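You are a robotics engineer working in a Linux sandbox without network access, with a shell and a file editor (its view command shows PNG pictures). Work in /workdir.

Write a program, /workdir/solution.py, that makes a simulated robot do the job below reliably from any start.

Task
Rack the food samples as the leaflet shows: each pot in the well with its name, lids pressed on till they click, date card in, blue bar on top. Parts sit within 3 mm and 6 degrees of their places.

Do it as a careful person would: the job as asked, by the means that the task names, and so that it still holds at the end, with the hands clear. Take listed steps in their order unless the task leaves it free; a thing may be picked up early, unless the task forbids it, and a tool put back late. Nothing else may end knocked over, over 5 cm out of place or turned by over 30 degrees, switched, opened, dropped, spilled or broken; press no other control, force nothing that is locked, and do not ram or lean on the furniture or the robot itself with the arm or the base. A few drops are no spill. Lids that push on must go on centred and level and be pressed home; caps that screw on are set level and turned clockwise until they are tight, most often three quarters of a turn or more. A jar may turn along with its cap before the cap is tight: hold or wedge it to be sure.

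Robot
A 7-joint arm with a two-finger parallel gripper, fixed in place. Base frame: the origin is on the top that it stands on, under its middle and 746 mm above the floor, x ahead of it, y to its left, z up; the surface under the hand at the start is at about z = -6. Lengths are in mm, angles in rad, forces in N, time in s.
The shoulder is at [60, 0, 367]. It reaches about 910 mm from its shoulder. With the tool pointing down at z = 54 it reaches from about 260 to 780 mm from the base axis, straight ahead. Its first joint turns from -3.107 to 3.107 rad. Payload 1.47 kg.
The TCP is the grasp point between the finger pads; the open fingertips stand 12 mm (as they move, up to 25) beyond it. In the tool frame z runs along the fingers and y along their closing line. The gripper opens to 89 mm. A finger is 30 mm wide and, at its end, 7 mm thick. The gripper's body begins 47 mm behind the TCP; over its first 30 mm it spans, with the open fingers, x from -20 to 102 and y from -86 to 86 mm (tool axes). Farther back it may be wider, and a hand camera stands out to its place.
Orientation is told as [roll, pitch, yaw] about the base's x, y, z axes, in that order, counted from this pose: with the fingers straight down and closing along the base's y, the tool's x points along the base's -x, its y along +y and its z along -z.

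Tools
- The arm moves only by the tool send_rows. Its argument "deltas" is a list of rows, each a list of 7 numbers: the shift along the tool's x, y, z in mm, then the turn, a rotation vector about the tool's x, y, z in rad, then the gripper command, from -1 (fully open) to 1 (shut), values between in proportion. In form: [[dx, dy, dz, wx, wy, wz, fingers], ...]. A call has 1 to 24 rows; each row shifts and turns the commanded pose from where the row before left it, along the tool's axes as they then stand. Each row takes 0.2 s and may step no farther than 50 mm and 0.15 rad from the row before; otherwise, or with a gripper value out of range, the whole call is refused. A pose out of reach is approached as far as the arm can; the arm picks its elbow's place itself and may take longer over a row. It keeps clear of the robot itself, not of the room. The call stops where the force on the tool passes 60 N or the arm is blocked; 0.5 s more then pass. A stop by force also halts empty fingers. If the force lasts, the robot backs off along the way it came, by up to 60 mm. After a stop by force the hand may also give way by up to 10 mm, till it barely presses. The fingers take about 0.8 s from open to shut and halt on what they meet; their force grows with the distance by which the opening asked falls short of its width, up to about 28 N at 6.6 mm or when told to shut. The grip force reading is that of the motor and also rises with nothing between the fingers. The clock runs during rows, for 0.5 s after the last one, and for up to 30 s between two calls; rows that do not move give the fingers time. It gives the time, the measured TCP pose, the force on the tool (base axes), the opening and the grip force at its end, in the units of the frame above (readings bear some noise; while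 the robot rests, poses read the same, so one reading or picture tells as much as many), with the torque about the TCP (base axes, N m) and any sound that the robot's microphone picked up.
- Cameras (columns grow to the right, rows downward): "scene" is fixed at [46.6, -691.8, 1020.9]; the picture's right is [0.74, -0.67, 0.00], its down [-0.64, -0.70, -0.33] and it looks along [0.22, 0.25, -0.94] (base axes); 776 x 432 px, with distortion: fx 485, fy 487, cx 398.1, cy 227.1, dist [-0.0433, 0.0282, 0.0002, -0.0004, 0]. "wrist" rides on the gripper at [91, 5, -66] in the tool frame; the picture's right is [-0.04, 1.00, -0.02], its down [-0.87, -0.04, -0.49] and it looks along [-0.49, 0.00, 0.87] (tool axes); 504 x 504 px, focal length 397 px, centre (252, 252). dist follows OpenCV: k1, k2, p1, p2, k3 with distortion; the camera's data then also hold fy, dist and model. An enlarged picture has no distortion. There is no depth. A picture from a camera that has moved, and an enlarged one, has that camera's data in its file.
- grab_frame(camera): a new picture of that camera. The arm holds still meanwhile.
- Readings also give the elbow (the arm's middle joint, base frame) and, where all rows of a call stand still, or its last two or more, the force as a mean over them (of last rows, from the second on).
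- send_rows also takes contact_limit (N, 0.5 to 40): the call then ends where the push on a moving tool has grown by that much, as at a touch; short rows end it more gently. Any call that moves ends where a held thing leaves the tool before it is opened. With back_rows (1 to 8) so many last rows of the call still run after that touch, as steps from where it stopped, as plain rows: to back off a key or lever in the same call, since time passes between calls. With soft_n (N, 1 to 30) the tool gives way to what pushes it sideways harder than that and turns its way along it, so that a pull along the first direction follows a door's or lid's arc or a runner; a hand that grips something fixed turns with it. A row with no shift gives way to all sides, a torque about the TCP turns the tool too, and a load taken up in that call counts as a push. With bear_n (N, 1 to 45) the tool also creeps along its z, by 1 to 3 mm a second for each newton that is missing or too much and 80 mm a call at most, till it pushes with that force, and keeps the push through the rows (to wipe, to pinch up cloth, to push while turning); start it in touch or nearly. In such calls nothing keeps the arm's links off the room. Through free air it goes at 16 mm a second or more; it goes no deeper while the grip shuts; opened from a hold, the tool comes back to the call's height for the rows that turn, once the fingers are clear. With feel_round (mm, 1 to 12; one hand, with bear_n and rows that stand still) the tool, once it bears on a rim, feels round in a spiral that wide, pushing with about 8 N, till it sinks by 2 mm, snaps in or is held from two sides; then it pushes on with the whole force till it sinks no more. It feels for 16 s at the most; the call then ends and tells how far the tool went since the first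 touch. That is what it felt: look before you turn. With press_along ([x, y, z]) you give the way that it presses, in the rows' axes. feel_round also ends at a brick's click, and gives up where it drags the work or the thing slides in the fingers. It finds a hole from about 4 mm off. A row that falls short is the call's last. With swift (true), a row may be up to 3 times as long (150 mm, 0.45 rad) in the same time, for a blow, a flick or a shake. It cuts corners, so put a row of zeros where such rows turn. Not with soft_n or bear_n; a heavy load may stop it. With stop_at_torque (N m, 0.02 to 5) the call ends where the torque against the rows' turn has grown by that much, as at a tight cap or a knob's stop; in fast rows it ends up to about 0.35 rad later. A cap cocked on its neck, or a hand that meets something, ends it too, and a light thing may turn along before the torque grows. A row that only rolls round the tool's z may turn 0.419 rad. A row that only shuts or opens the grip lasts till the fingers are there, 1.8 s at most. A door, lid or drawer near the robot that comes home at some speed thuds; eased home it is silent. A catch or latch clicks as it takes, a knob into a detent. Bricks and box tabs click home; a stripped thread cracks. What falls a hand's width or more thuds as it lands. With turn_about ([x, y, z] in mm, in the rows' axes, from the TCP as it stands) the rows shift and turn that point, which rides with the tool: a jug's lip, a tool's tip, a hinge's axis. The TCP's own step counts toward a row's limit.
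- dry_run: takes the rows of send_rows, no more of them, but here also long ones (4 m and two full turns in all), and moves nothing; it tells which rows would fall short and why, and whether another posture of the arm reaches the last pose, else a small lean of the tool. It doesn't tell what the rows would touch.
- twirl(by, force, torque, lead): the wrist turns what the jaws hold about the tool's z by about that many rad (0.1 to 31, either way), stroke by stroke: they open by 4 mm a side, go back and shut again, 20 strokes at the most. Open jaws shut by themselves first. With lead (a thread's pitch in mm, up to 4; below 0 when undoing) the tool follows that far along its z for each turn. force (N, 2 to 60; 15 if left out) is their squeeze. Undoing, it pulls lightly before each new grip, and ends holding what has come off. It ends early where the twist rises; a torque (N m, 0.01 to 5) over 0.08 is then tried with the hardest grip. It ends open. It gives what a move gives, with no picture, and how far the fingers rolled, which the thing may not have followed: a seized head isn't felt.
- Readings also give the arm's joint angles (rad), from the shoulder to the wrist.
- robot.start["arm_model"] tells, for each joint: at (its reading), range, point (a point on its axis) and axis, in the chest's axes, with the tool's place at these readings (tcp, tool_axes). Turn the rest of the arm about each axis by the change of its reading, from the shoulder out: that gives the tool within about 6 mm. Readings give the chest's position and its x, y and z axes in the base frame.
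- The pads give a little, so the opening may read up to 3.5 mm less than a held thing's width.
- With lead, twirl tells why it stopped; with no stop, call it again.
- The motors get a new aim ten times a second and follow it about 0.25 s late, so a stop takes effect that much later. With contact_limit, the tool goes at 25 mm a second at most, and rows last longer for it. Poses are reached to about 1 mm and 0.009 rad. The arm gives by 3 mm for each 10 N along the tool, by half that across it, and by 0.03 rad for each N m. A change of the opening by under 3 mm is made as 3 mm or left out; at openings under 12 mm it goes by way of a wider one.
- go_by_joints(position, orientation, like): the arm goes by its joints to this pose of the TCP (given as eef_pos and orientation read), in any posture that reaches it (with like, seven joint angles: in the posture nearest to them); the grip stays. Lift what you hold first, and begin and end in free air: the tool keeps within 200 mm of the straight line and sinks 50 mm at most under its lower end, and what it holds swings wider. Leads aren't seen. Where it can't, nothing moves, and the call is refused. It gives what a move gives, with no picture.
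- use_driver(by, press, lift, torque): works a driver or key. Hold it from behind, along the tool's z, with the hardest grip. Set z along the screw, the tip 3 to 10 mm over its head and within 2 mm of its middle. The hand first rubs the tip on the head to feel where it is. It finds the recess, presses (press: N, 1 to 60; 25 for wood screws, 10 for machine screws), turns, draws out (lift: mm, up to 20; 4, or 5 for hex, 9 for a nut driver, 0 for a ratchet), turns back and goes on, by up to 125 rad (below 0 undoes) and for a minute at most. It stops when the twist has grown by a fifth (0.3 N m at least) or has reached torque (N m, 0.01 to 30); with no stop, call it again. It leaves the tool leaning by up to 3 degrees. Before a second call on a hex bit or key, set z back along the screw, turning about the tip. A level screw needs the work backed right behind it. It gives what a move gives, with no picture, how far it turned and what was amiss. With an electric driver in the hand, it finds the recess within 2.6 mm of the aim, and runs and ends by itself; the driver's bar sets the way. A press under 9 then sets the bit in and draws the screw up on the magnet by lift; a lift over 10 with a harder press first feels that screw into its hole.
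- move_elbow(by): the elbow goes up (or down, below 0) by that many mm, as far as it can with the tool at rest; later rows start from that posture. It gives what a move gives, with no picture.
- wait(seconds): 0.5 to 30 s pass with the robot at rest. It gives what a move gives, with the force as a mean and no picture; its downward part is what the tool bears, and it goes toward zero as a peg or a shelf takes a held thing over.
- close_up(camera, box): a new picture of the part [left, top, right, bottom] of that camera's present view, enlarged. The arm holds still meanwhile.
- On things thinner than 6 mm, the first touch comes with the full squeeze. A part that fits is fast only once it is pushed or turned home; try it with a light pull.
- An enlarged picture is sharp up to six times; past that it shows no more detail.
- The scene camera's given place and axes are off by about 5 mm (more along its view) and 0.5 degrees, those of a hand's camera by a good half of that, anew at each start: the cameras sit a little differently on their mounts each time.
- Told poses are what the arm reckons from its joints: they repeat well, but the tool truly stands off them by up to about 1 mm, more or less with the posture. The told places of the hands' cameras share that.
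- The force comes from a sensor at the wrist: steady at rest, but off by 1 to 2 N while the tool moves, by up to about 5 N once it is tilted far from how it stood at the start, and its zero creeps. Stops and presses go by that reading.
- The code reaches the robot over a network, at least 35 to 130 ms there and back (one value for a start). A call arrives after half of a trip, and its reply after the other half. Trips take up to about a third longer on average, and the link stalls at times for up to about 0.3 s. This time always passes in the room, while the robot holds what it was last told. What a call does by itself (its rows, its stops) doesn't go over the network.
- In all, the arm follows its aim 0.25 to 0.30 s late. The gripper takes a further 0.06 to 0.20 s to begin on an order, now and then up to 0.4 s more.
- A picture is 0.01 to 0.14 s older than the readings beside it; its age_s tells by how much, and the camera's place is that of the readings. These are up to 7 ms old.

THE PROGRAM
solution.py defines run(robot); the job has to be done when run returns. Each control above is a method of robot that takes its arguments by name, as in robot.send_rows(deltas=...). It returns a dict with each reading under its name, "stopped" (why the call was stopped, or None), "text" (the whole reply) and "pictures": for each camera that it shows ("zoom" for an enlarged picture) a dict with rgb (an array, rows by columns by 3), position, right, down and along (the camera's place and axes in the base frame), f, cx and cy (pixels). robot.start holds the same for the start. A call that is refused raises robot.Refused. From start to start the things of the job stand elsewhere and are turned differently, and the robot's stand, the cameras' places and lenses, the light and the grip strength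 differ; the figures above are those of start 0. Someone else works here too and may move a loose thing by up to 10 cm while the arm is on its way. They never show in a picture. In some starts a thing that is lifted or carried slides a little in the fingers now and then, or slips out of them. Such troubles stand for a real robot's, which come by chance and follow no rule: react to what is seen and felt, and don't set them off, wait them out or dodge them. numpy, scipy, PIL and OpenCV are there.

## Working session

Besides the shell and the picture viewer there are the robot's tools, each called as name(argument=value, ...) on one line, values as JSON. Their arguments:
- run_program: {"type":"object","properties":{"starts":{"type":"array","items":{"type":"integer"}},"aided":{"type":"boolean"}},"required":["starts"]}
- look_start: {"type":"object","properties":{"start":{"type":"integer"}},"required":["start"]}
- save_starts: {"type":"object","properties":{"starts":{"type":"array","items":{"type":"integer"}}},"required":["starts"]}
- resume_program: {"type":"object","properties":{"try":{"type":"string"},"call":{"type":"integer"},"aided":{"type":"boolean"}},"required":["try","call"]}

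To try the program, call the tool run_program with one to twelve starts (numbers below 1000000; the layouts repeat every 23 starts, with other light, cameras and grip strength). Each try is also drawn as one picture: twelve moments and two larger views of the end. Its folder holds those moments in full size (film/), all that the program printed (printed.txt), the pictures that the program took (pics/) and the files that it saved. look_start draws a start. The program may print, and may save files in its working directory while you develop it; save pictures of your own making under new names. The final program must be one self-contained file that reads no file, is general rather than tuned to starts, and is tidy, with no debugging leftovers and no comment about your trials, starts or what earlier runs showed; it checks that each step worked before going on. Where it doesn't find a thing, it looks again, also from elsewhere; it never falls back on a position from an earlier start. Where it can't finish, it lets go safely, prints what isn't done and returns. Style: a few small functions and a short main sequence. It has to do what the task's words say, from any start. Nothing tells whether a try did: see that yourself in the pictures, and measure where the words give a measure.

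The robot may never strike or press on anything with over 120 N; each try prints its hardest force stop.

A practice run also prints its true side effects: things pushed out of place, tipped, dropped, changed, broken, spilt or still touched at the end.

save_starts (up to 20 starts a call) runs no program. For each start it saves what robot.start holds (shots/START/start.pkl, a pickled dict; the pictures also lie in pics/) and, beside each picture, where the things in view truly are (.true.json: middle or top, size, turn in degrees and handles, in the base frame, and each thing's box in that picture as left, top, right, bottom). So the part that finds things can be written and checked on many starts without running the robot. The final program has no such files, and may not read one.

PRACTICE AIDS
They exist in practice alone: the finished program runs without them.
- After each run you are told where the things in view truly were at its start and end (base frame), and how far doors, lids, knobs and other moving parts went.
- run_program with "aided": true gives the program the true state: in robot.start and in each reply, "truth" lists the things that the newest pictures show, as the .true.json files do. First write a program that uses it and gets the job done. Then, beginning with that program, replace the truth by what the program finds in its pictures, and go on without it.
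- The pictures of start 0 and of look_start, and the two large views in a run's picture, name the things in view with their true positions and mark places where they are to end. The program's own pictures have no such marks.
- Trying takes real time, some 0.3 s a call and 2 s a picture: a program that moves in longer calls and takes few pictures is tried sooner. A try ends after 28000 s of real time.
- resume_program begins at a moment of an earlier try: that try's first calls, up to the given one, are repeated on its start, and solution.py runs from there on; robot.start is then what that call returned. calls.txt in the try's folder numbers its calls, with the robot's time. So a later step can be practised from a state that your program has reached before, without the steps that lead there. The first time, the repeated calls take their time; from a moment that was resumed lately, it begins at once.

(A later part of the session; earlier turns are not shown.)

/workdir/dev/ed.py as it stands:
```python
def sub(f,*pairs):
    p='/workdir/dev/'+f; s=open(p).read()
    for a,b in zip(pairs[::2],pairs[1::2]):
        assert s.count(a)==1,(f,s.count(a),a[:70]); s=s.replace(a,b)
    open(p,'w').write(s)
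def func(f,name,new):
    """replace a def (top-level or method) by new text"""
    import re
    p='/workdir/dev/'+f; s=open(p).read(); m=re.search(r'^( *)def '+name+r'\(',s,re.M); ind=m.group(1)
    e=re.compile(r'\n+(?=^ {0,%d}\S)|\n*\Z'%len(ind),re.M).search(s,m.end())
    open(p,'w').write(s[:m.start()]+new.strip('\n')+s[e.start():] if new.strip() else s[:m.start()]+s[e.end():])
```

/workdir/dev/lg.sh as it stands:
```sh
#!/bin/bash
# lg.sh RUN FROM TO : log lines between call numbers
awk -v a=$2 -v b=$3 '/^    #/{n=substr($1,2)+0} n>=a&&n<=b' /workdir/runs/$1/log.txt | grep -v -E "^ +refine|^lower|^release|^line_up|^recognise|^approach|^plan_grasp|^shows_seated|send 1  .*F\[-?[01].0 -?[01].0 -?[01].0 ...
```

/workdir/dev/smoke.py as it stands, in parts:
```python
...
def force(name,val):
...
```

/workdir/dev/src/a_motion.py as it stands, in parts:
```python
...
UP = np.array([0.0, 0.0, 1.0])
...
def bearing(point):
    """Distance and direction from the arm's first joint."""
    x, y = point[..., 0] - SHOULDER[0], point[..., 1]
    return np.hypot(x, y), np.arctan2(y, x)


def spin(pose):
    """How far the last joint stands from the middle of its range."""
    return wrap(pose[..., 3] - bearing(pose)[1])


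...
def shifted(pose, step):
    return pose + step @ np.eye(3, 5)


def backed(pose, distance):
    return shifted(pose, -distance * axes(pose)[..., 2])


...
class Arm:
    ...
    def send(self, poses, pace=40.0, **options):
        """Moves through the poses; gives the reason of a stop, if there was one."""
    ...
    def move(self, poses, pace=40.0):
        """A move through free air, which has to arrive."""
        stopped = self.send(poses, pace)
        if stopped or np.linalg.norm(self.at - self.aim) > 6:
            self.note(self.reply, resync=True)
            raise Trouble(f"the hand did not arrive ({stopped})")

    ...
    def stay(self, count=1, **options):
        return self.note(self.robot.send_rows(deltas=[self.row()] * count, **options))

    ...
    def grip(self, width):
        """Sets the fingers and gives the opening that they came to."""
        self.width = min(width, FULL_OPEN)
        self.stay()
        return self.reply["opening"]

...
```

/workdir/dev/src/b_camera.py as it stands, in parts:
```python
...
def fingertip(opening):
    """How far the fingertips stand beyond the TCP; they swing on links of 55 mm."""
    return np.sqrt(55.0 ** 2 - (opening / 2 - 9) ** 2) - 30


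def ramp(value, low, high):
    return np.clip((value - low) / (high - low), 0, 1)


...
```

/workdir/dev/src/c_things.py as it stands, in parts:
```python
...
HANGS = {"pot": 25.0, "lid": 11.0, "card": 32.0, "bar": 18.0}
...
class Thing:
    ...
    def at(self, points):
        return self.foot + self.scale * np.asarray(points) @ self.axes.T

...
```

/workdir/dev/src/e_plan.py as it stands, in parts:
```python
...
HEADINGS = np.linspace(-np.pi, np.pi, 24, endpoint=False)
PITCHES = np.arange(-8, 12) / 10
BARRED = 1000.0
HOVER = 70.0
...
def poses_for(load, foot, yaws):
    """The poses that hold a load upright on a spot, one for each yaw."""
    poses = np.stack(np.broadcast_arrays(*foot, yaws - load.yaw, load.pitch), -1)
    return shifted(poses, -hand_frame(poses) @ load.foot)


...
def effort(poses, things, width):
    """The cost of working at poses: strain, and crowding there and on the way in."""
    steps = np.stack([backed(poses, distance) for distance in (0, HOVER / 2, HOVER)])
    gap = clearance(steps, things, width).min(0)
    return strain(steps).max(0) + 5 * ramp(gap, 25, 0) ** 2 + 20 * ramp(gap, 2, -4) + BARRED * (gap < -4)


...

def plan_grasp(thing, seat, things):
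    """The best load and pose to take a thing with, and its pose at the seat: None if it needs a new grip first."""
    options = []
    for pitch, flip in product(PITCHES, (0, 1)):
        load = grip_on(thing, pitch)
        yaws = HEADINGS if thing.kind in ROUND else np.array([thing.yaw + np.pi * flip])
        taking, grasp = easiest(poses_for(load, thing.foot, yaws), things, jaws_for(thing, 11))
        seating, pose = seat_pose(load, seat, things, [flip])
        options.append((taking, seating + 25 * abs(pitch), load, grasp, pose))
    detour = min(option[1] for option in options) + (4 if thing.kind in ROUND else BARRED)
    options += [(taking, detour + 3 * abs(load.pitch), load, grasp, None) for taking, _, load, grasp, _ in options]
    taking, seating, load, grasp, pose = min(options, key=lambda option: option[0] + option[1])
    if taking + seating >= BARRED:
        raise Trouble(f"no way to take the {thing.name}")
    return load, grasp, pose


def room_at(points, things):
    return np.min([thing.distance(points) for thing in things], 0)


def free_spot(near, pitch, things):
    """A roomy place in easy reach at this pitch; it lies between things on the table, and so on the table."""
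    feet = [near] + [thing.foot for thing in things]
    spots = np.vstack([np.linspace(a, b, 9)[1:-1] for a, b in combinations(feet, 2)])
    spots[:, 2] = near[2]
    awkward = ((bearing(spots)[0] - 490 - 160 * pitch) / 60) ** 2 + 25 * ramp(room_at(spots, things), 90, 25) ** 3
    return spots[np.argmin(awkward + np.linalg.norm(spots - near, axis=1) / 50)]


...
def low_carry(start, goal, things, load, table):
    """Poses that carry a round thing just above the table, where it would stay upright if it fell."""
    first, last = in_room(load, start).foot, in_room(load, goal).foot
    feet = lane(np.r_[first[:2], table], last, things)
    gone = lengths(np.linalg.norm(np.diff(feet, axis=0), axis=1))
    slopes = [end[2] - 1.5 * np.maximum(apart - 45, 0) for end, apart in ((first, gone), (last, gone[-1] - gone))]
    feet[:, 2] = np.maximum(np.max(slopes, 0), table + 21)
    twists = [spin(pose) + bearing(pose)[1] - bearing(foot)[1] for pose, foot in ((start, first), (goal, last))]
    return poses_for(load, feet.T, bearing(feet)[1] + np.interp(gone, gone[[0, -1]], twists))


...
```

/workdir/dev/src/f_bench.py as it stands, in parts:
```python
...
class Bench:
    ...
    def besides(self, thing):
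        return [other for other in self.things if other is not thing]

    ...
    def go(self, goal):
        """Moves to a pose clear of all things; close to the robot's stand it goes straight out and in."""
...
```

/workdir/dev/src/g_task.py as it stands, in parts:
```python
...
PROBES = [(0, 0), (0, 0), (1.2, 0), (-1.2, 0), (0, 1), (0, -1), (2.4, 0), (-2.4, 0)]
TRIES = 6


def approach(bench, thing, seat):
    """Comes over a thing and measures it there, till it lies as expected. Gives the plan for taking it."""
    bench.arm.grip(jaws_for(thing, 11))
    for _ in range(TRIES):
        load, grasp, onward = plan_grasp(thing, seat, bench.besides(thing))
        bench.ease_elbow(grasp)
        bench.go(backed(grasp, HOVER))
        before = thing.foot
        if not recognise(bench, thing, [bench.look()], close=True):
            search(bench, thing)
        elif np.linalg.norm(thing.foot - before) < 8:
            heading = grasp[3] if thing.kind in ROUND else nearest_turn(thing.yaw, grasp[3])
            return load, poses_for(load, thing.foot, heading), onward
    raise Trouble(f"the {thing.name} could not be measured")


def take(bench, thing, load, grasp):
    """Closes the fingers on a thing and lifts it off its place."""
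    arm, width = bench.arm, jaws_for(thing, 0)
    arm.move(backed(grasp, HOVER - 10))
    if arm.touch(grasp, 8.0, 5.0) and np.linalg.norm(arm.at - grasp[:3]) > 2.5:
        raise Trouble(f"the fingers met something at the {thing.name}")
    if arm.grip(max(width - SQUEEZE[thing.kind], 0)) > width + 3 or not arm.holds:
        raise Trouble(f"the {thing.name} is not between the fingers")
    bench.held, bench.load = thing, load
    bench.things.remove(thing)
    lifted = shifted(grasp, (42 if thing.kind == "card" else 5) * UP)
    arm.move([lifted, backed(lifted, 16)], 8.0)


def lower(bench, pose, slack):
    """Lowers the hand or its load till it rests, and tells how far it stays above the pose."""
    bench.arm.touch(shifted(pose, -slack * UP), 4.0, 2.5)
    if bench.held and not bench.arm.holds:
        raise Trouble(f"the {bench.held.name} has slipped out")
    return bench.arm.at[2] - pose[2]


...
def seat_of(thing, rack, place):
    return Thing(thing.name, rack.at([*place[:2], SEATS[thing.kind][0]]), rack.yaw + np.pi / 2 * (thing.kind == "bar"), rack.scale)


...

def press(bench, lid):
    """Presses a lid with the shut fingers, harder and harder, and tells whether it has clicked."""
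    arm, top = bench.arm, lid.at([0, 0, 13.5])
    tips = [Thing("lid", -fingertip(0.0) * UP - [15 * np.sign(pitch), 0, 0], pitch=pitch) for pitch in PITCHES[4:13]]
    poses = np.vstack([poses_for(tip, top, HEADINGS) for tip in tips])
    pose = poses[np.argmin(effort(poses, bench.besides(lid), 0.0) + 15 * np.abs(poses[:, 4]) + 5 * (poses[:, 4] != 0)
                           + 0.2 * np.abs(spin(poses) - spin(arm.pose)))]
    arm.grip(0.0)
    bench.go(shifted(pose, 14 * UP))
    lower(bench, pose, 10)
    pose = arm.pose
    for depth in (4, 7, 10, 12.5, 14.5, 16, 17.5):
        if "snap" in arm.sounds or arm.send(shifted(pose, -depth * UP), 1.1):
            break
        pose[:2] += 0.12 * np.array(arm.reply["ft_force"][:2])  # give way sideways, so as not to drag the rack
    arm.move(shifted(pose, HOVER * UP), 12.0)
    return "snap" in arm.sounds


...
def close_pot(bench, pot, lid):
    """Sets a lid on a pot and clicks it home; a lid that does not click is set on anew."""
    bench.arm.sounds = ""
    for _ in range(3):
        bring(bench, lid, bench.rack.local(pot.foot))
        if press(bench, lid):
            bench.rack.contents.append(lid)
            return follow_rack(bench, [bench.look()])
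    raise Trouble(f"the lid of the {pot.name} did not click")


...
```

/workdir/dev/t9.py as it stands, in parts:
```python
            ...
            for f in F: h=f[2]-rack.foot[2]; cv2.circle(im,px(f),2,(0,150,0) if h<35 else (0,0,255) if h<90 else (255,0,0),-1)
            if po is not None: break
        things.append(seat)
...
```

run_program(starts=[22,5,6,15,18,21], aided=true)

```text
start 22: the program ran to its end; ended at 737 s after 461 calls; force stops 0; side effects: none; picture: runs/022_start22/film.png
truly, at the start (base frame, mm): sample rack middle [558.0, -162.0, 38.0], turned -180.0 degrees; stew sample pot middle [828.0, 4.0, 20.0], turned -167.0 degrees; rice sample pot middle [609.0, -269.0, 20.0], turned 152.0 degrees; peas sample pot middle [721.0, 76.0, 20.0], turned -11.0 degrees; beetroot sample pot middle [830.0, -143.0, 20.0], turned -114.0 degrees; custard sample pot middle [848.0, -306.0, 20.0], turned 135.0 degrees; date card middle [443.0, -298.0, 53.0], turned -170.0 degrees; keeper bar middle [493.0, -24.0, 7.0], turned -164.0 degrees; pot lid middle [413.0, 56.0, -2.0], turned -111.0 degrees; pot lid middle [237.0, -387.0, -2.0], turned -95.0 degrees; pot lid middle [276.0, 52.0, -2.0], turned -32.0 degrees; pot lid middle [266.0, -142.0, -2.0], turned 6.0 degrees; pot lid middle [196.0, -147.0, -2.0], turned 166.0 degrees
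truly, at the end (base frame, mm): sample rack middle [558.0, -162.0, 38.0], turned -180.0 degrees; date card middle [558.0, -209.0, 61.0], turned -180.0 degrees; keeper bar middle [557.0, -164.0, 82.0], turned 0.0 degrees; pot lid middle [682.0, -163.0, 57.0], turned -127.0 degrees; pot lid middle [559.0, -164.0, 57.0], turned -20.0 degrees; pot lid middle [435.0, -164.0, 59.0], turned -14.0 degrees; pot lid middle [496.0, -164.0, 57.0], turned 66.0 degrees; pot lid middle [620.0, -163.0, 57.0], turned 166.0 degrees; card stand middle [443.0, -296.0, 3.0], turned -170.0 degrees; leaflet middle [557.0, -422.0, 132.0], turned -169.0 degrees

start 5: the program ran to its end; ended at 625 s after 370 calls; force stops 0; side effects: none; picture: runs/022_start5/film.png
truly, at the start (base frame, mm): sample rack middle [401.0, 309.0, 45.0], turned 0.0 degrees; stew sample pot middle [76.0, 441.0, 28.0], turned 107.0 degrees; rice sample pot middle [262.0, 126.0, 28.0], turned -66.0 degrees; peas sample pot middle [7.0, 400.0, 28.0], turned -22.0 degrees; beetroot sample pot middle [156.0, 400.0, 28.0], turned 92.0 degrees; custard sample pot middle [68.0, 256.0, 28.0], turned -39.0 degrees; date card middle [467.0, 441.0, 61.0], turned 4.0 degrees; keeper bar middle [419.0, 207.0, 14.0], turned 2.0 degrees; pot lid middle [656.0, 277.0, 5.0], turned 21.0 degrees; pot lid middle [793.0, 384.0, 5.0], turned 36.0 degrees; pot lid middle [660.0, 412.0, 5.0], turned -68.0 degrees; pot lid middle [395.0, 58.0, 5.0], turned -109.0 degrees; pot lid middle [673.0, 71.0, 5.0], turned -150.0 degrees
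truly, at the end (base frame, mm): sample rack middle [401.0, 309.0, 45.0], turned 0.0 degrees; rice sample pot middle [339.0, 310.0, 40.0], turned -96.0 degrees; peas sample pot middle [402.0, 310.0, 40.0], turned -122.0 degrees; beetroot sample pot middle [462.0, 311.0, 40.0], turned 12.0 degrees; custard sample pot middle [525.0, 311.0, 40.0], turned -130.0 degrees; date card middle [467.0, 441.0, 61.0], turned 4.0 degrees; keeper bar middle [419.0, 207.0, 14.0], turned 2.0 degrees; pot lid middle [339.0, 310.0, 65.0], turned -10.0 degrees; pot lid middle [402.0, 310.0, 65.0], turned 39.0 degrees; pot lid middle [395.0, 58.0, 5.0], turned -109.0 degrees; pot lid middle [462.0, 311.0, 67.0], turned -144.0 degrees; card stand middle [468.0, 438.0, 10.0], turned 4.0 degrees; leaflet middle [332.0, 612.0, 141.0], turned 4.0 degrees
Stopped: the lid of the beetroot did not click. Not done: lids, date card, bar.

start 6: the program ran to its end; ended at 308 s after 177 calls; force stops 0; side effects: none; picture: runs/022_start6/film.png
truly, at the start (base frame, mm): sample rack middle [237.0, -252.0, 44.0], turned -96.0 degrees; stew sample pot middle [426.0, -89.0, 28.0], turned 170.0 degrees; rice sample pot middle [478.0, -8.0, 28.0], turned 13.0 degrees; peas sample pot middle [424.0, 86.0, 28.0], turned -63.0 degrees; beetroot sample pot middle [179.0, 42.0, 28.0], turned -109.0 degrees; date card middle [346.0, -331.0, 59.0], turned -84.0 degrees; keeper bar middle [131.0, -202.0, 15.0], turned -104.0 degrees; pot lid middle [81.0, -449.0, 6.0], turned -81.0 degrees; pot lid middle [151.0, -478.0, 6.0], turned 0.0 degrees; pot lid middle [-10.0, -569.0, 6.0], turned -121.0 degrees; pot lid middle [51.0, -266.0, 6.0], turned 68.0 degrees; pot lid middle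 [340.0, -465.0, 6.0], turned 144.0 degrees; leaflet middle [544.0, -320.0, 134.0], turned -105.0 degrees; card stand middle [343.0, -332.0, 12.0], turned -84.0 degrees
truly, at the end (base frame, mm): sample rack middle [237.0, -252.0, 44.0], turned -96.0 degrees; stew sample pot middle [252.0, -135.0, 39.0], turned 38.0 degrees; rice sample pot middle [247.0, -194.0, 39.0], turned -83.0 degrees; peas sample pot middle [239.0, -254.0, 39.0], turned -174.0 degrees; beetroot sample pot middle [353.0, -70.0, 20.0], turned 169.0 degrees; date card middle [346.0, -331.0, 59.0], turned -84.0 degrees; keeper bar middle [131.0, -202.0, 15.0], turned -104.0 degrees; pot lid middle [81.0, -449.0, 6.0], turned -81.0 degrees; pot lid middle [151.0, -478.0, 6.0], turned 0.0 degrees; pot lid middle [-10.0, -569.0, 6.0], turned -121.0 degrees; pot lid middle [51.0, -266.0, 6.0], turned 68.0 degrees; pot lid middle [340.0, -465.0, 6.0], turned 144.0 degrees
Stopped: the beetroot was not found. Not done: pots, lids, date card, bar.

start 15: the program ran to its end; ended at 581 s after 361 calls; force stops 0; side effects: none; picture: runs/022_start15/film.png
truly, at the start (base frame, mm): sample rack middle [516.0, 282.0, 41.0], turned -121.0 degrees; stew sample pot middle [295.0, 287.0, 25.0], turned 45.0 degrees; rice sample pot middle [636.0, 247.0, 25.0], turned -176.0 degrees; peas sample pot middle [314.0, 460.0, 25.0], turned 96.0 degrees; beetroot sample pot middle [807.0, 401.0, 25.0], turned -8.0 degrees; custard sample pot middle [691.0, 503.0, 25.0], turned 134.0 degrees; date card middle [541.0, 64.0, 56.0], turned -103.0 degrees; keeper bar middle [411.0, 291.0, 13.0], turned -119.0 degrees; pot lid middle [320.0, 93.0, 4.0], turned -50.0 degrees; pot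 lid middle [331.0, -41.0, 4.0], turned 26.0 degrees; pot lid middle [429.0, -102.0, 4.0], turned -49.0 degrees; pot lid middle [184.0, 269.0, 4.0], turned 0.0 degrees; pot lid middle [402.0, 35.0, 4.0], turned -43.0 degrees
truly, at the end (base frame, mm): sample rack middle [517.0, 281.0, 41.0], turned -121.0 degrees; date card middle [559.0, 255.0, 63.0], turned -121.0 degrees; keeper bar middle [519.0, 280.0, 82.0], turned 59.0 degrees; pot lid middle [549.0, 328.0, 60.0], turned 34.0 degrees; pot lid middle [579.0, 378.0, 60.0], turned 103.0 degrees; pot lid middle [520.0, 280.0, 60.0], turned 24.0 degrees; pot lid middle [460.0, 183.0, 60.0], turned -1.0 degrees; pot lid middle [490.0, 231.0, 60.0], turned 15.0 degrees; card stand middle [544.0, 63.0, 10.0], turned -103.0 degrees; leaflet middle [719.0, 59.0, 128.0], turned -120.0 degrees

start 18: the program ran to its end; ended at 593 s after 369 calls; force stops 0; side effects: none; picture: runs/022_start18/film.png
truly, at the start (base frame, mm): sample rack middle [359.0, 291.0, 45.0], turned -98.0 degrees; stew sample pot middle [159.0, 392.0, 27.0], turned -52.0 degrees; rice sample pot middle [223.0, 503.0, 27.0], turned 63.0 degrees; peas sample pot middle [390.0, 725.0, 27.0], turned 124.0 degrees; beetroot sample pot middle [540.0, 485.0, 27.0], turned -12.0 degrees; custard sample pot middle [429.0, 562.0, 27.0], turned 179.0 degrees; date card middle [443.0, 100.0, 60.0], turned -110.0 degrees; keeper bar middle [241.0, 212.0, 14.0], turned -101.0 degrees; pot lid middle [159.0, 6.0, 5.0], turned -97.0 degrees; pot lid middle [324.0, -93.0, 5.0], turned -140.0 degrees; pot lid middle [474.0, 282.0, 5.0], turned 39.0 degrees; pot lid middle [338.0, 62.0, 5.0], turned -152.0 degrees; pot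 lid middle [128.0, 325.0, 5.0], turned -130.0 degrees; card stand middle [446.0, 99.0, 11.0], turned -110.0 degrees; leaflet middle [661.0, 285.0, 138.0], turned -101.0 degrees
truly, at the end (base frame, mm): sample rack middle [359.0, 291.0, 45.0], turned -97.0 degrees; date card middle [411.0, 283.0, 68.0], turned -98.0 degrees; keeper bar middle [362.0, 289.0, 88.0], turned -97.0 degrees; pot lid middle [370.0, 350.0, 64.0], turned -43.0 degrees; pot lid middle [352.0, 228.0, 64.0], turned 137.0 degrees; pot lid middle [361.0, 290.0, 64.0], turned 5.0 degrees; pot lid middle [378.0, 411.0, 64.0], turned -122.0 degrees; card stand middle [446.0, 99.0, 11.0], turned -110.0 degrees; leaflet middle [661.0, 285.0, 138.0], turned -101.0 degrees

start 21: the program ran to its end; ended at 609 s after 365 calls; force stops 0; side effects: none; picture: runs/022_start21/film.png
truly, at the start (base frame, mm): sample rack middle [141.0, -383.0, 41.0], turned -95.0 degrees; stew sample pot middle [304.0, -363.0, 25.0], turned 144.0 degrees; rice sample pot middle [-32.0, -338.0, 25.0], turned -26.0 degrees; peas sample pot middle [257.0, -64.0, 25.0], turned -39.0 degrees; beetroot sample pot middle [153.0, 24.0, 25.0], turned 83.0 degrees; custard sample pot middle [306.0, -244.0, 25.0], turned 88.0 degrees; date card middle [282.0, -516.0, 55.0], turned -116.0 degrees; keeper bar middle [38.0, -354.0, 13.0], turned -92.0 degrees; pot lid middle [-90.0, -530.0, 5.0], turned 101.0 degrees; pot lid middle [154.0, -624.0, 5.0], turned 57.0 degrees; pot lid middle [-47.0, -687.0, 5.0], turned 87.0 degrees; pot lid middle [126.0, -710.0, 5.0], turned -144.0 degrees; pot lid middle [52.0, -596.0, 5.0], turned -63.0 degrees; card stand middle [284.0, -517.0, 10.0],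 turned -116.0 degrees; leaflet middle [458.0, -261.0, 125.0], turned -88.0 degrees
truly, at the end (base frame, mm): sample rack middle [141.0, -383.0, 41.0], turned -95.0 degrees; date card middle [185.0, -386.0, 62.0], turned -95.0 degrees; keeper bar middle [143.0, -384.0, 80.0], turned 85.0 degrees; pot lid middle [154.0, -274.0, 59.0], turned 111.0 degrees; pot lid middle [133.0, -492.0, 59.0], turned 37.0 degrees; pot lid middle [149.0, -328.0, 59.0], turned 97.0 degrees; pot lid middle [139.0, -438.0, 59.0], turned -150.0 degrees; pot lid middle [144.0, -382.0, 59.0], turned -68.0 degrees; card stand middle [284.0, -517.0, 10.0], turned -116.0 degrees; leaflet middle [458.0, -261.0, 125.0], turned -88.0 degrees
```

```bash
cd /workdir/dev && python3 brief.py '022_*' | cut -c1-700
```

```text
022_start15 pot:d1.1,m0.86,u2 lid:d1.2,m0.00 card:d2.8,m0.78 bar:d0.6,m0.80 rack [0.28, 0.49] | regrasp | regrasp | lid -2.9 | #198 insert the hand did not arrive (stopped in row 24: the held thing left the  | search lid | lid 3.6 | feel | lid 6.8 | feel | lid 7.7 | feel
022_start18 pot:d1.1,m0.80,u5 lid:d1.2,m0.91 card:d1.3,m0.94 bar:d0.4,m0.71 rack [0.08, 0.09] | regrasp | regrasp
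022_start21 pot:d0.9,m0.84,u5 lid:d1.2,m0.91 card:d0.7,m1.00 bar:d1.1,m0.89 rack [0.09, 0.09] | regrasp | regrasp | regrasp
022_start22 pot:d1.6,m0.67,u44 lid:d1.2,m0.89 card:d1.4,m0.83 bar:d0.1,m0.76 rack [0.2, 0.26] | regrasp | regrasp | #119 take the beetroot is not between the fingers | search beetroot | regrasp | regrasp | regrasp | regrasp | regrasp | regrasp | cust 5.1 | regrasp | regrasp | regrasp | lid 9.4 | feel
022_start5 pot:d3.8,m0.66,u114 lid:d1.7,m0.84 rack [0.13, 0.18] | regrasp | beet 5.2 | feel | #134 approach the hand did not arrive (None) | search custard | regrasp | regrasp | lid 7.7 | feel | lid 8.1 | feel | lid 10.0 | feel | lid 10.1 | feel
022_start6 pot:d2.6,m0.66,u48 rack [0.23, 0.4] | stew 5.7 | feel | regrasp | #130 insert the hand did not arrive (stopped in row 15: the held thing left the  | search beetroot | #175 search the beetroot was not found
```

```bash
cd /workdir/dev && ./lg.sh 022_start6 112 131 | grep -E "^#|above" | cut -c1-125; echo; ./lg.sh 022_start5 128 136 | cut -c1-200; grep -n -E "feel:" ../runs/022_start{5,6,15}/log.txt | cut -c1-330 | head -4; echo; grep -E "regrasp|^bring" ../runs/022_start22/log.txt | head -22
```

```text
#114 send 13 cl8 t212 [188.8 44.5 60.3] [0 -0.7 -2.88] F[-1 -1 1] w64.1/0 q[0.3 0.3 0 2.8 0 0.8 0]  
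#115 send 1  t214 [188.9 44.6 60.9] [0 -0.7 -2.88] F[-1 -1 1] w42.5/18 q[0.3 0.3 0 2.8 0 0.8 0]  
#116 send 3  t215 [198.1 47.1 77.7] [0 -0.7 -2.88] F[0 0 0] w42.5/19 q[0.3 0.2 0 2.8 0 0.9 0]  
#117 send 11  t218 [338.5 129.4 92.8] [0 -0.7 -2.62] F[0 0 0] w42.5/19 q[0.4 0.5 0.1 2.2 -0.1 1.2 0]  
#118 send 16 cl4 t222 [338 129.5 60.8] [0 -0.7 -2.62] F[0 0 1] w42.5/19 q[0.4 0.6 0.1 2.2 -0.1 1.1 0]  TOUCH 16
-> above 0.4
#120 send 5  t224 [376.4 152.4 114.7] [0 -0.7 -2.62] F[-1 0 1] w54.5/0 q[0.4 0.5 0.1 2 -0.1 1.3 0]  
#123 send 8  t229 [331 125.1 125.4] [0 0 -2.62] F[-1 0 1] w64.3/0 q[0.4 -0.1 0.1 2.9 0 0.4 -0.1]  
#127 send 13 cl8 t234 [328.9 123.7 55.3] [0 0 -2.62] F[-1 0 0] w64.3/0 q[0.4 0.2 0 2.8 -0.1 0.1 0]  
#128 send 1  t236 [328.9 123.7 55.5] [0 0 -2.62] F[-1 0 1] w42/19 q[0.4 0.2 0 2.8 -0.1 0.1 0]  
#129 send 4  t237 [329.1 123.6 76.9] [0 0 -2.62] F[0 0 0] w42/19 q[0.4 0.1 0.1 2.9 0 0.2 -0.1]  
#130 send 24  t241 [368.6 -68.7 76.8] [0 0 2.74] F[-1 0 0] w37.7/0 q[0 0.2 -0.2 2.8 0.2 0.2 0.1]  STOP stopped in row 15: the

#129 send 5  t238 [471 308.5 135] [0 -0.01 3.11] F[-1 0 0] w57.3/0 q[1.1 0.5 -0.5 2 0.4 0.7 0.4]  
moved beetroot sample pot [463, 311, 91] [465, 313, 40] tilt 0
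look 26 #132
-> seated beetroot [0.3 1.5] 0.71 0
bring custard
-> [66.57 256.24 54.38 1.57 -0.1] stretch 214 spin 0 
#134 send 15  t245 [65.8 271 124.2] [0 -0.1 -1.59] F[0 0 0] w67.2/0 q[1.7 -0.1 -0.2 2.9 0 0.5 0]  
!! TROUBLE in approach the hand did not arrive (None)
recover
#136 send 3  t247 [65.7 274.8 164.5] [0 -0.1 -1.59] F[0 0 0] w79.4/0 q[1.7 -0.3 -0.1 2.8 -0.1 0.7 0]  
../runs/022_start5/log.txt:267:  feel: time: 234.8
../runs/022_start5/log.txt:562:  feel: time: 470.1
../runs/022_start5/log.txt:627:  feel: time: 515.3
../runs/022_start5/log.txt:693:  feel: time: 559.0

bring stew
  -> [824.53 2.07 47.25 0.0 0.4] stretch 611 spin -0.0 regrasp
bring rice
bring peas
bring beetroot
  -> [826.18 -144.67 47.25 -0.26 0.4] stretch 626 spin -0.1 regrasp
  -> [868.1 -166.96 51.05 -0.52 0.9] stretch 627 spin -0.3 regrasp
  -> [820.02 -142.94 47.25 -0.26 0.4] stretch 619 spin -0.1 regrasp
  -> [803.13 -145.24 46.22 -0.26 0.3] stretch 621 spin -0.1 regrasp
  -> [808.27 -165.85 47.25 -0.26 0.4] stretch 613 spin -0.0 regrasp
bring custard
  -> [836.36 -299.59 49.81 -0.79 1.0] stretch 635 spin -0.4 regrasp
  -> [821.28 -281.0 51.05 -1.05 0.9] stretch 636 spin -0.7 regrasp
  -> [803.33 -268.6 50.99 -1.05 0.8] stretch 621 spin -0.7 regrasp
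bring lid
bring lid
  -> [192.98 -145.85 17.88 -0.52 -0.4] stretch 239 spin 0.3 regrasp
bring lid
bring lid
bring lid
  -> [271.36 51.48 17.24 0.26 -0.3] stretch 236 spin 0.0 regrasp
bring card
```

```bash
cd /workdir/dev && ./lg.sh 022_start5 268 345 | sed -E 's/ q\[[^]]*\]//' | grep -v "feel:" | cut -c1-125 | head -90
```

```text
look 44 #269
-> seated lid [0.7 -1.2] 0.91 
press lid
#270 send 1  t477 [399.3 306.8 142.8] [-0.01 0.01 3.1] F[-1 0 0] w0/17  
#271 send 3  t478 [400.5 310.7 111.7] [0 0 3.11] F[-1 0 0] w0/18  
#272 send 10 cl4 t480 [401 311 98.7] [0 0 3.11] F[-1 0 1] w0/16  TOUCH 8
-> above 0.3
#273 send 4  t482 [401.2 311.3 98.4] [-0.01 0 3.12] F[-3 -1 9] w0/16  
#274 send 3  t483 [401 311.9 98.2] [0 0 3.12] F[-4 -2 14] w0/16  
#275 send 3  t484 [401.3 312.4 98] [0 0 3.12] F[-6 -3 21] w0/16  
#276 send 3  t485 [400.7 312.5 96.7] [0 0 3.12] F[-7 -4 26] w0/16 snap 
#277 send 7  t487 [398.6 308.5 168.9] [0 0 3.12] F[-1 0 0] w0/17  
-> pressed [-6.7, -4.1, 26]
#278 send 1  t488 [398.5 308.6 168.4] [0 0 3.12] F[-1 0 0] w0/17  
look 45 #279
bring lid
-> [673.06 70.84 22.87 0 0] stretch 550 spin -0.1 
#281 send 12  t494 [673.7 71.4 92.2] [0 0 -3.14] F[-1 1 0] w74.2/0  
look 46 #283
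-> err[-0.2 0.5 0.3] tilt 0/0 true 0
take lid lid
#285 send 13 cl8 t498 [673.2 72.6 22.2] [0 0 -3.14] F[-1 0 0] w74.2/0  
#286 send 1  t500 [673.2 73.1 22] [0 0 -3.14] F[-1 0 0] w52.5/21  
#287 send 4  t502 [673.5 72.7 43.2] [0 0 -3.14] F[-1 1 0] w52.5/22  
insert
#288 send 23  t508 [465.1 312.9 113.9] [0 0 -3.14] F[-1 0 0] w52.5/22  
#289 send 1  t508 [465 313 113.7] [0 0 -3.14] F[-1 0 0] w52.5/22  
look 47 #290
-> load lid [0 0 -24.9] err[-1 1 -0.9] tilt 0/0 true 0
#291 send 1  t509 [465.9 314 113.7] [0 0 -3.14] F[-1 0 0] w52.5/22  
#292 send 15 cl4 t512 [465.5 313.8 92.6] [0 0 -3.14] F[-1 0 0] w52.5/21  TOUCH 11
-> above 8.1
#293 send 3 {'bear_n': 6, 'feel_round': 4} t515 [466 314.2 85.5] [0 0 -3.13] F[-1 0 1] w52.5/21  STOP stopped in row 3: it sa
eef_pos: [466, 314.2, 85.5]
orientation: [-0.005, -0.005, -3.134]
ft_force: [-1.1, 0.3, 1.2]
mean force: [-1.56, 0.02, 4.18]
wrist_torque: [-0.04, -0.14, 0]
opening: 52.5
grasp_force: 21.2
joint angles: [0.103, 0.648, 0.557, 2.035, -0.569, 0.616, 1.038]
elbow: [268, 49.1, 574.1]
joints allow a turn about the tool's z of: [3.142, -4.363]
the tool went since the first touch: [-0.1,
#295 send 5  t518 [466.2 313.7 155.1] [0 -0.01 -3.14] F[-1 1 0] w64.6/0  
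look 48 #298
-> seated lid [-1.7 0.1] 0.93 
press lid
#299 send 1  t521 [466.1 314.1 155] [0 -0.01 -3.14] F[-1 0 0] w0/18  
#300 send 4  t522 [465.6 314.5 111.8] [0 0 -3.14] F[-1 0 0] w0/17  
#301 send 10 cl4 t525 [466 314.1 98.9] [0 0 -3.14] F[-1 0 1] w0/16  TOUCH 8
-> above 0.5
#302 send 4  t526 [467.1 314.8 98.4] [0 0 -3.14] F[-2 -1 8] w0/16  
#303 send 3  t527 [467.2 315 98.3] [0 0 -3.14] F[-3 -2 14] w0/16  
#304 send 3  t528 [467.4 315.2 98.1] [0 0 -3.14] F[-4 -4 19] w0/16  
#305 send 3  t530 [467.5 315.3 98] [0 0 -3.14] F[-6 -4 24] w0/16  
#306 send 2  t530 [467.1 315.4 97.9] [0 0 -3.14] F[-6 -5 28] w0/16  
#307 send 2  t532 [467.1 315.3 97.9] [0 0.01 -3.14] F[-6 -4 29] w0/16  
#308 send 2  t532 [467.1 315.2 97.8] [0 0.01 -3.14] F[-6 -4 32] w0/16  
#309 send 8  t535 [462 310.7 168.1] [0 0 -3.14] F[-1 1 0] w0/17  
-> pressed [-6.7, -4.1, 26]
bring lid
-> [465.88 314.2 84.46 0.26 0] stretch 439 spin -0.4 
#311 send 4  t538 [466.4 314.4 153.9] [0 0 -2.88] F[-1 0 0] w73.9/0  
moved beetroot sample pot [465, 313, 40] [462, 310, 40] tilt 0
look 49 #313
-> err[-0.8 0.8 -0.2] tilt 0/0 true 0
take lid lid
#315 send 12 cl8 t543 [460.8 310.7 83.6] [0 0 -2.88] F[-1 0 1] w73.9/0  
#316 send 1  t544 [460.8 310.7 83.7] [0 0 -2.88] F[-1 0 1] w51.8/21  
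#317 send 4  t546 [461.2 310.4 104.1] [0 0 -2.88] F[-1 0 0] w51.8/21  
insert
#318 send 6  t548 [465.2 313 112.7] [0 0 -3.14] F[-1 0 0] w51.8/21  
#319 send 1  t548 [465 312.9 112.5] [0 0 -3.14] F[-1 0 0] w51.8/21  
look 50 #320
-> load lid [0 0 -24.9] err[-2 0.9 -0.1] tilt 0/0 true 0
#321 send 1  t549 [465.9 313.7 112.7] [0 0 -3.14] F[-1 1 0] w51.8/21  
#322 send 15 cl4 t552 [465.5 313.9 94.5] [0 0 -3.14] F[-1 0 1] w51.8/22  TOUCH 9
-> above 10
#323 send 3 {'bear_n': 6, 'feel_round': 4} t559 [463 314.4 84.1] [0 0.01 3.14] F[-1 0 1] w51.8/21  STOP stopped in row 3: it 
eef_pos: [463, 314.4, 84.1]
orientation: [0.005, 0.007, 3.141]
ft_force: [-1.1, 0.3, 1]
mean force: [-1.23, 0.04, 5.31]
wrist_torque: [-0.08, -0.13, 0]
opening: 51.8
grasp_force: 21.4
joint angles: [0.162, 0.627, 0.501, 2.049, -0.541, 0.593, 1.042]
elbow: [262, 58.9, 577.9]
joints allow a turn about the tool's z of: [3.142, -4.363]
```

```bash
cd /workdir/dev && sed -i '/feel:/d' src/g_task.py; grep -h "feel_round" ../runs/022_start*/log.txt | sed -E 's/.*STOP//' | sort | uniq -c | cut -c1-220; grep -n "bring" ../runs/022_start22/log.txt | tail -3; awk '/^bring lid/{n++} n==5' ../runs/022_start22/log.txt | sed '/^bring card/,$d' | grep -E "^ +#|above|seated|moved" | tail -24 | sed -E 's/\.0\b//g; s/ q\[[^]]*\]//; s/^ +//' | cut -c1-130
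```

```text
      1     #127 send 3 {'bear_n': 6, 'feel_round': 4} t235 [465.2 314.2 69.8] [-0.0 -0.01 3.13] F[-6.0 2.0 7.0] w43.5/5 q[1.1 0.6 -0.4 2.0 0.5 0.6 0.3]  
      1     #264 send 3 {'bear_n': 6, 'feel_round': 4} t470 [400.9 310.0 84.0] [-0.01 0.01 3.12] F[-1.0 2.0 6.0] w51.5/21 q[0.1 0.5 0.6 2.3 -0.6 0.5 1.2]  
      1     #63 send 3 {'bear_n': 6, 'feel_round': 4} t124 [251.6 -134.7 68.1] [-0.0 -0.1 1.45] F[2.0 1.0 8.0] w40.8/18 q[-0.2 0.1 -0.2 3.0 0.8 0.2 0.5]  
      7  stopped in row 3: it sank and bears again, or is held from two sides; the commanded pose is now the measured one
760:bring lid
855:bring card
902:bring bar
#394 send 13 {'contact_limit': 8} t630 [358.3 22.9 14.1] [-0 -0 2.62] F[-0 -0 0] w73.9/0  
#395 send 1  t631 [358.2 22.9 14.2] [-0 -0 2.62] F[-0 0 1] w50.8/19  
#396 send 3  t632 [357.6 23.2 35.4] [-0 -0 2.62] F[-0 -0 -0] w50.8/19  
#397 send 15  t636 [434 -165.3 103.7] [-0 0 3.14] F[-0 -0 0] w50.8/19  
#398 send 1  t637 [433.9 -164.8 103.7] [-0 -0 3.14] F[0 -0 0] w50.8/18  
#400 send 1  t638 [433.6 -165.8 103.6] [-0 -0 3.14] F[-0 -0 0] w50.8/18  
#401 send 15 {'contact_limit': 4} t640 [434.3 -165.6 83.9] [0 -0 3.14] F[-0 -0 0] w50.8/16  STOP stopped in row 10: the force on t
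-> above 9.4
#402 send 3 {'bear_n': 6, 'feel_round': 4} t644 [435 -165.9 76.2] [-0 0.01 -3.14] F[-0 0 2] w50.8/16  STOP stopped in row 3: it sa
#403 send 1  t645 [435 -166.2 75.3] [-0 0.01 -3.14] F[-0 0 0] w64/0  
#404 send 5  t646 [434.4 -165.6 145.5] [-0 0.01 3.14] F[0 -0 -0] w64/0  
#405 send 1  t647 [434.7 -165.9 145.5] [-0 0.01 -3.14] F[-0 -0 0] w64/0  
#406 send 1  t648 [434.7 -165.9 145.5] [-0 0.01 -3.14] F[-0 -0 0] w64/0  
shows_seated lid
-> seated lid [-0.6 -0.3] 1 
#408 send 1  t650 [434.7 -165.9 145.5] [-0 0.01 -3.14] F[-0 -0 0] w0/21  
#409 send 4  t651 [435 -166.2 101.7] [-0 0 -3.14] F[0 -0 0] w0/21  
#410 send 10 {'contact_limit': 4} t653 [435.4 -166.1 90.2] [-0 0 -3.14] F[-0 0 1] w0/22 snap STOP stopped in row 7: the force on t
-> above 2
#411 send 6  t655 [435.1 -165.7 160.4] [-0 0 -3.14] F[0 -0 0] w0/21  
#412 send 1  t656 [435.1 -165.8 160] [-0 0 -3.14] F[0 -0 0] w0/21  
#414 send 8  t658 [526.9 -206.5 345.1] [0 -0 2.73] F[-0 0 -0] w0/21  
#415 go_b 0  t660 [518 -138.6 348.9] [0 0.5 2.82] F[-0 -0 0] w0/20  
#416 send 1  t661 [518 -139.1 348.8] [0 0.49 2.82] F[-0 -0 0] w0/21  
```

View /workdir/runs/022_start22/film.png

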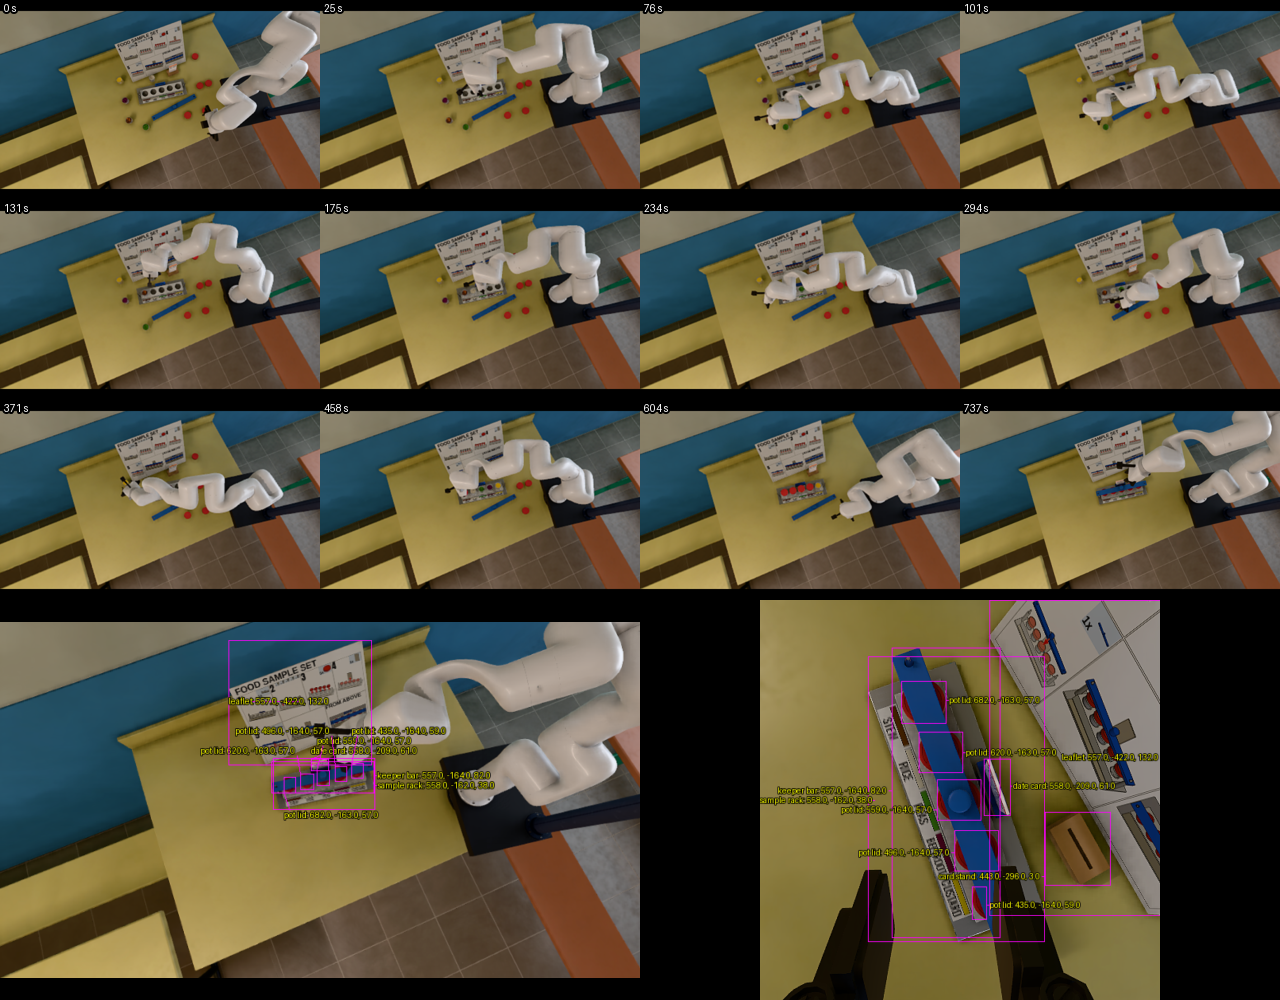

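```bash
cd /workdir/dev && ls ../runs/022_start22 ../runs/022_start22/film; ls ../runs/022_start22/pics | tail -4; cat > e1.py <<'E'
from ed import *
func('src/g_task.py','press','''def press(bench, lid):
    """Presses a lid with the shut fingers, harder and harder, till it clicks or bears the full force."""
    arm, top = bench.arm, lid.at([0, 0, 13.5])
    tips = [Thing("lid", -fingertip(0.0) * UP - [15 * np.sign(pitch), 0, 0], pitch=pitch) for pitch in PITCHES[4:13]]
    poses = np.vstack([poses_for(tip, top, HEADINGS) for tip in tips])
    pose = poses[np.argmin(effort(poses, bench.besides(lid), 0.0) + 15 * np.abs(poses[:, 4]) + 5 * (poses[:, 4] != 0)
                           + 0.2 * np.abs(spin(poses) - spin(arm.pose)))]
    arm.grip(0.0)
    bench.go(shifted(pose, 14 * UP))
    lower(bench, pose, 10)
    pose = arm.pose
    for depth in np.arange(4.0, 40.0, 2.5):
        if arm.send(shifted(pose, -depth * UP), 1.1) or arm.reply["ft_force"][2] > PRESS or arm.reply.get("heard"):
            break
        pose[:2] += 0.12 * np.array(arm.reply["ft_force"][:2])  # give way sideways, so as not to drag the rack
    arm.stay()
    arm.send(shifted(pose, HOVER * UP), 12.0)
''')
sub('src/g_task.py','''        if press(bench, lid):
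''','''        press(bench, lid)
        if "snap" in bench.arm.sounds:
''','TRIES = 6','PRESS = 46.0\nTRIES = 7',
'''    lifted = shifted(grasp, (42 if thing.kind == "card" else 5) * UP)
    arm.move([lifted, backed(lifted, 16)], 8.0)''','''    lifted = shifted(grasp, (24 if thing.kind == "card" else 5) * UP)
    arm.move([lifted, backed(lifted, (HANGS[thing.kind] + 5) / np.cos(grasp[4]))], 8.0)''',
'def approach(bench, thing, seat):','def approach(bench, thing, seat, caution):','plan_grasp(thing, seat, bench.besides(thing))','plan_grasp(thing, seat, bench.besides(thing), caution)',
'''    for _ in range(TRIES):
        try:
            load, grasp, onward = approach(bench, thing, seat_of(thing, bench.rack, place))''','''    for attempt in range(TRIES):
        try:
            load, grasp, onward = approach(bench, thing, seat_of(thing, bench.rack, place), 1 + attempt)''')
sub('src/e_plan.py','table + 21)','table + HANGS[load.kind] + 10)',
'''    awkward = ((bearing(spots)[0] - 490 - 160 * pitch) / 60) ** 2 + 25 * ramp(room_at(spots, things), 90, 25) ** 3
    return spots[np.argmin(awkward + np.linalg.norm(spots - near, axis=1) / 50)]''',
'''    radius = bearing(spots)[0]
    awkward = ((radius - 490 - 160 * pitch) / 60) ** 2 + BARRED * (np.abs(radius - 480) > 190)
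    crowded = 25 * np.maximum((90 - room_at(spots, things)) / 60, 0) ** 4
    return spots[np.argmin(awkward + crowded + np.linalg.norm(spots - near, axis=1) / 70)]''',
'def plan_grasp(thing, seat, things):','def plan_grasp(thing, seat, things, caution=1):','key=lambda option: option[0] + option[1]','key=lambda option: caution * option[0] + option[1]')
E
python3 e1.py; sed -i 's/            if po is not None: break/            if po is not None: break\n            print(L,t.name,"pitch",load.pitch,"r",bearing(F[0])[0].round(),">",bearing(t.foot)[0].round(),"room",room_at(t.foot,things).round(),"rows",len(P))/' t9.py; python3 t9.py $(seq 0 22)
```

```text
../runs/022_start22:
calls.txt
film
film.png
log.txt
looks.pkl
pics
printed.txt
solution.py

../runs/022_start22/film:
00_0s.png
01_25s.png
02_76s.png
03_101s.png
04_131s.png
05_175s.png
06_234s.png
07_294s.png
08_371s.png
09_458s.png
10_604s.png
11_737s.png
503_wrist.json
503_wrist.png
507_wrist.json
507_wrist.png
0 rice pitch -0.8 r 172.0 > 326.0 room 80.0 rows 21
0 lid pitch 0.8 r 809.0 > 657.0 room 86.0 rows 21
0 lid pitch 0.2 r 723.0 > 602.0 room 72.0 rows 9
1 rice pitch 0.5 r 411.0 > 417.0 room 80.0 rows 7
2 stew pitch -0.8 r 164.0 > 376.0 room 50.0 rows 29
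2 custard pitch -0.5 r 182.0 > 390.0 room 61.0 rows 17
2 lid pitch 0.4 r 763.0 > 659.0 room 72.0 rows 8
2 lid pitch 0.5 r 767.0 > 656.0 room 57.0 rows 24
3 peas pitch -0.3 r 232.0 > 508.0 room 63.0 rows 19
3 custard pitch -0.6 r 185.0 > 440.0 room 56.0 rows 43
4 stew pitch -0.5 r 186.0 > 407.0 room 69.0 rows 24
4 lid pitch 0.4 r 760.0 > 531.0 room 73.0 rows 16
5 rice pitch -0.3 r 243.0 > 444.0 room 78.0 rows 16
5 lid pitch 0.9 r 815.0 > 668.0 room 78.0 rows 10
5 lid pitch 0.2 r 725.0 > 532.0 room 73.0 rows 19
6 beetroot pitch -0.7 r 136.0 > 340.0 room 74.0 rows 21
8 peas pitch -0.4 r 227.0 > 403.0 room 72.0 rows 12
8 custard pitch -0.5 r 190.0 > 403.0 room 72.0 rows 19
8 lid pitch 0.3 r 743.0 > 641.0 room 70.0 rows 8
8 lid pitch 0.2 r 730.0 > 528.0 room 58.0 rows 15
9 lid pitch 0.4 r 761.0 > 561.0 room 105.0 rows 13
10 beetroot pitch -0.6 r 168.0 > 392.0 room 80.0 rows 18
10 lid pitch 0.4 r 729.0 > 621.0 room 76.0 rows 13
10 lid pitch 0.3 r 747.0 > 652.0 room 69.0 rows 8
11 rice pitch -0.5 r 179.0 > 390.0 room 82.0 rows 28
13 beetroot pitch -0.4 r 204.0 > 354.0 room 63.0 rows 25
13 custard pitch -0.5 r 196.0 > 334.0 room 69.0 rows 12
13 lid pitch 0.4 r 760.0 > 590.0 room 77.0 rows 13
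13 lid pitch 0.5 r 781.0 > 667.0 room 76.0 rows 9
14 beetroot pitch -0.6 r 164.0 > 357.0 room 86.0 rows 12
15 beetroot pitch 0.9 r 835.0 > 651.0 room 59.0 rows 12
15 custard pitch 0.6 r 798.0 > 592.0 room 62.0 rows 18
16 lid pitch 0.6 r 788.0 > 664.0 room 56.0 rows 13
16 lid pitch 0.5 r 782.0 > 664.0 room 56.0 rows 13
17 rice pitch -0.6 r 162.0 > 308.0 room 68.0 rows 10
17 peas pitch -0.4 r 215.0 > 459.0 room 74.0 rows 21
17 lid pitch 0.4 r 752.0 > 589.0 room 77.0 rows 20
18 peas pitch 0.5 r 789.0 > 620.0 room 99.0 rows 11
18 lid pitch -0.7 r 109.0 > 310.0 room 59.0 rows 13
19 peas pitch -0.3 r 229.0 > 396.0 room 72.0 rows 11
19 custard pitch -0.8 r 150.0 > 365.0 room 82.0 rows 35
19 lid pitch 0.3 r 735.0 > 640.0 room 72.0 rows 10
20 stew pitch -0.4 r 207.0 > 390.0 room 68.0 rows 29
20 rice pitch -0.8 r 152.0 > 390.0 room 68.0 rows 32
20 lid pitch 0.4 r 758.0 > 580.0 room 70.0 rows 15
21 peas pitch -0.4 r 213.0 > 415.0 room 78.0 rows 24
21 beetroot pitch -0.8 r 107.0 > 351.0 room 80.0 rows 56
22 stew pitch 0.4 r 762.0 > 499.0 room 54.0 rows 23
22 beetroot pitch 0.4 r 777.0 > 382.0 room 66.0 rows 41
22 custard pitch 1.0 r 833.0 > 592.0 room 36.0 rows 18
22 lid pitch -0.3 r 227.0 > 298.0 room 66.0 rows 9
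22 lid pitch -0.4 r 253.0 > 306.0 room 82.0 rows 28
22 lid pitch -0.4 r 206.0 > 306.0 room 86.0 rows 10
```

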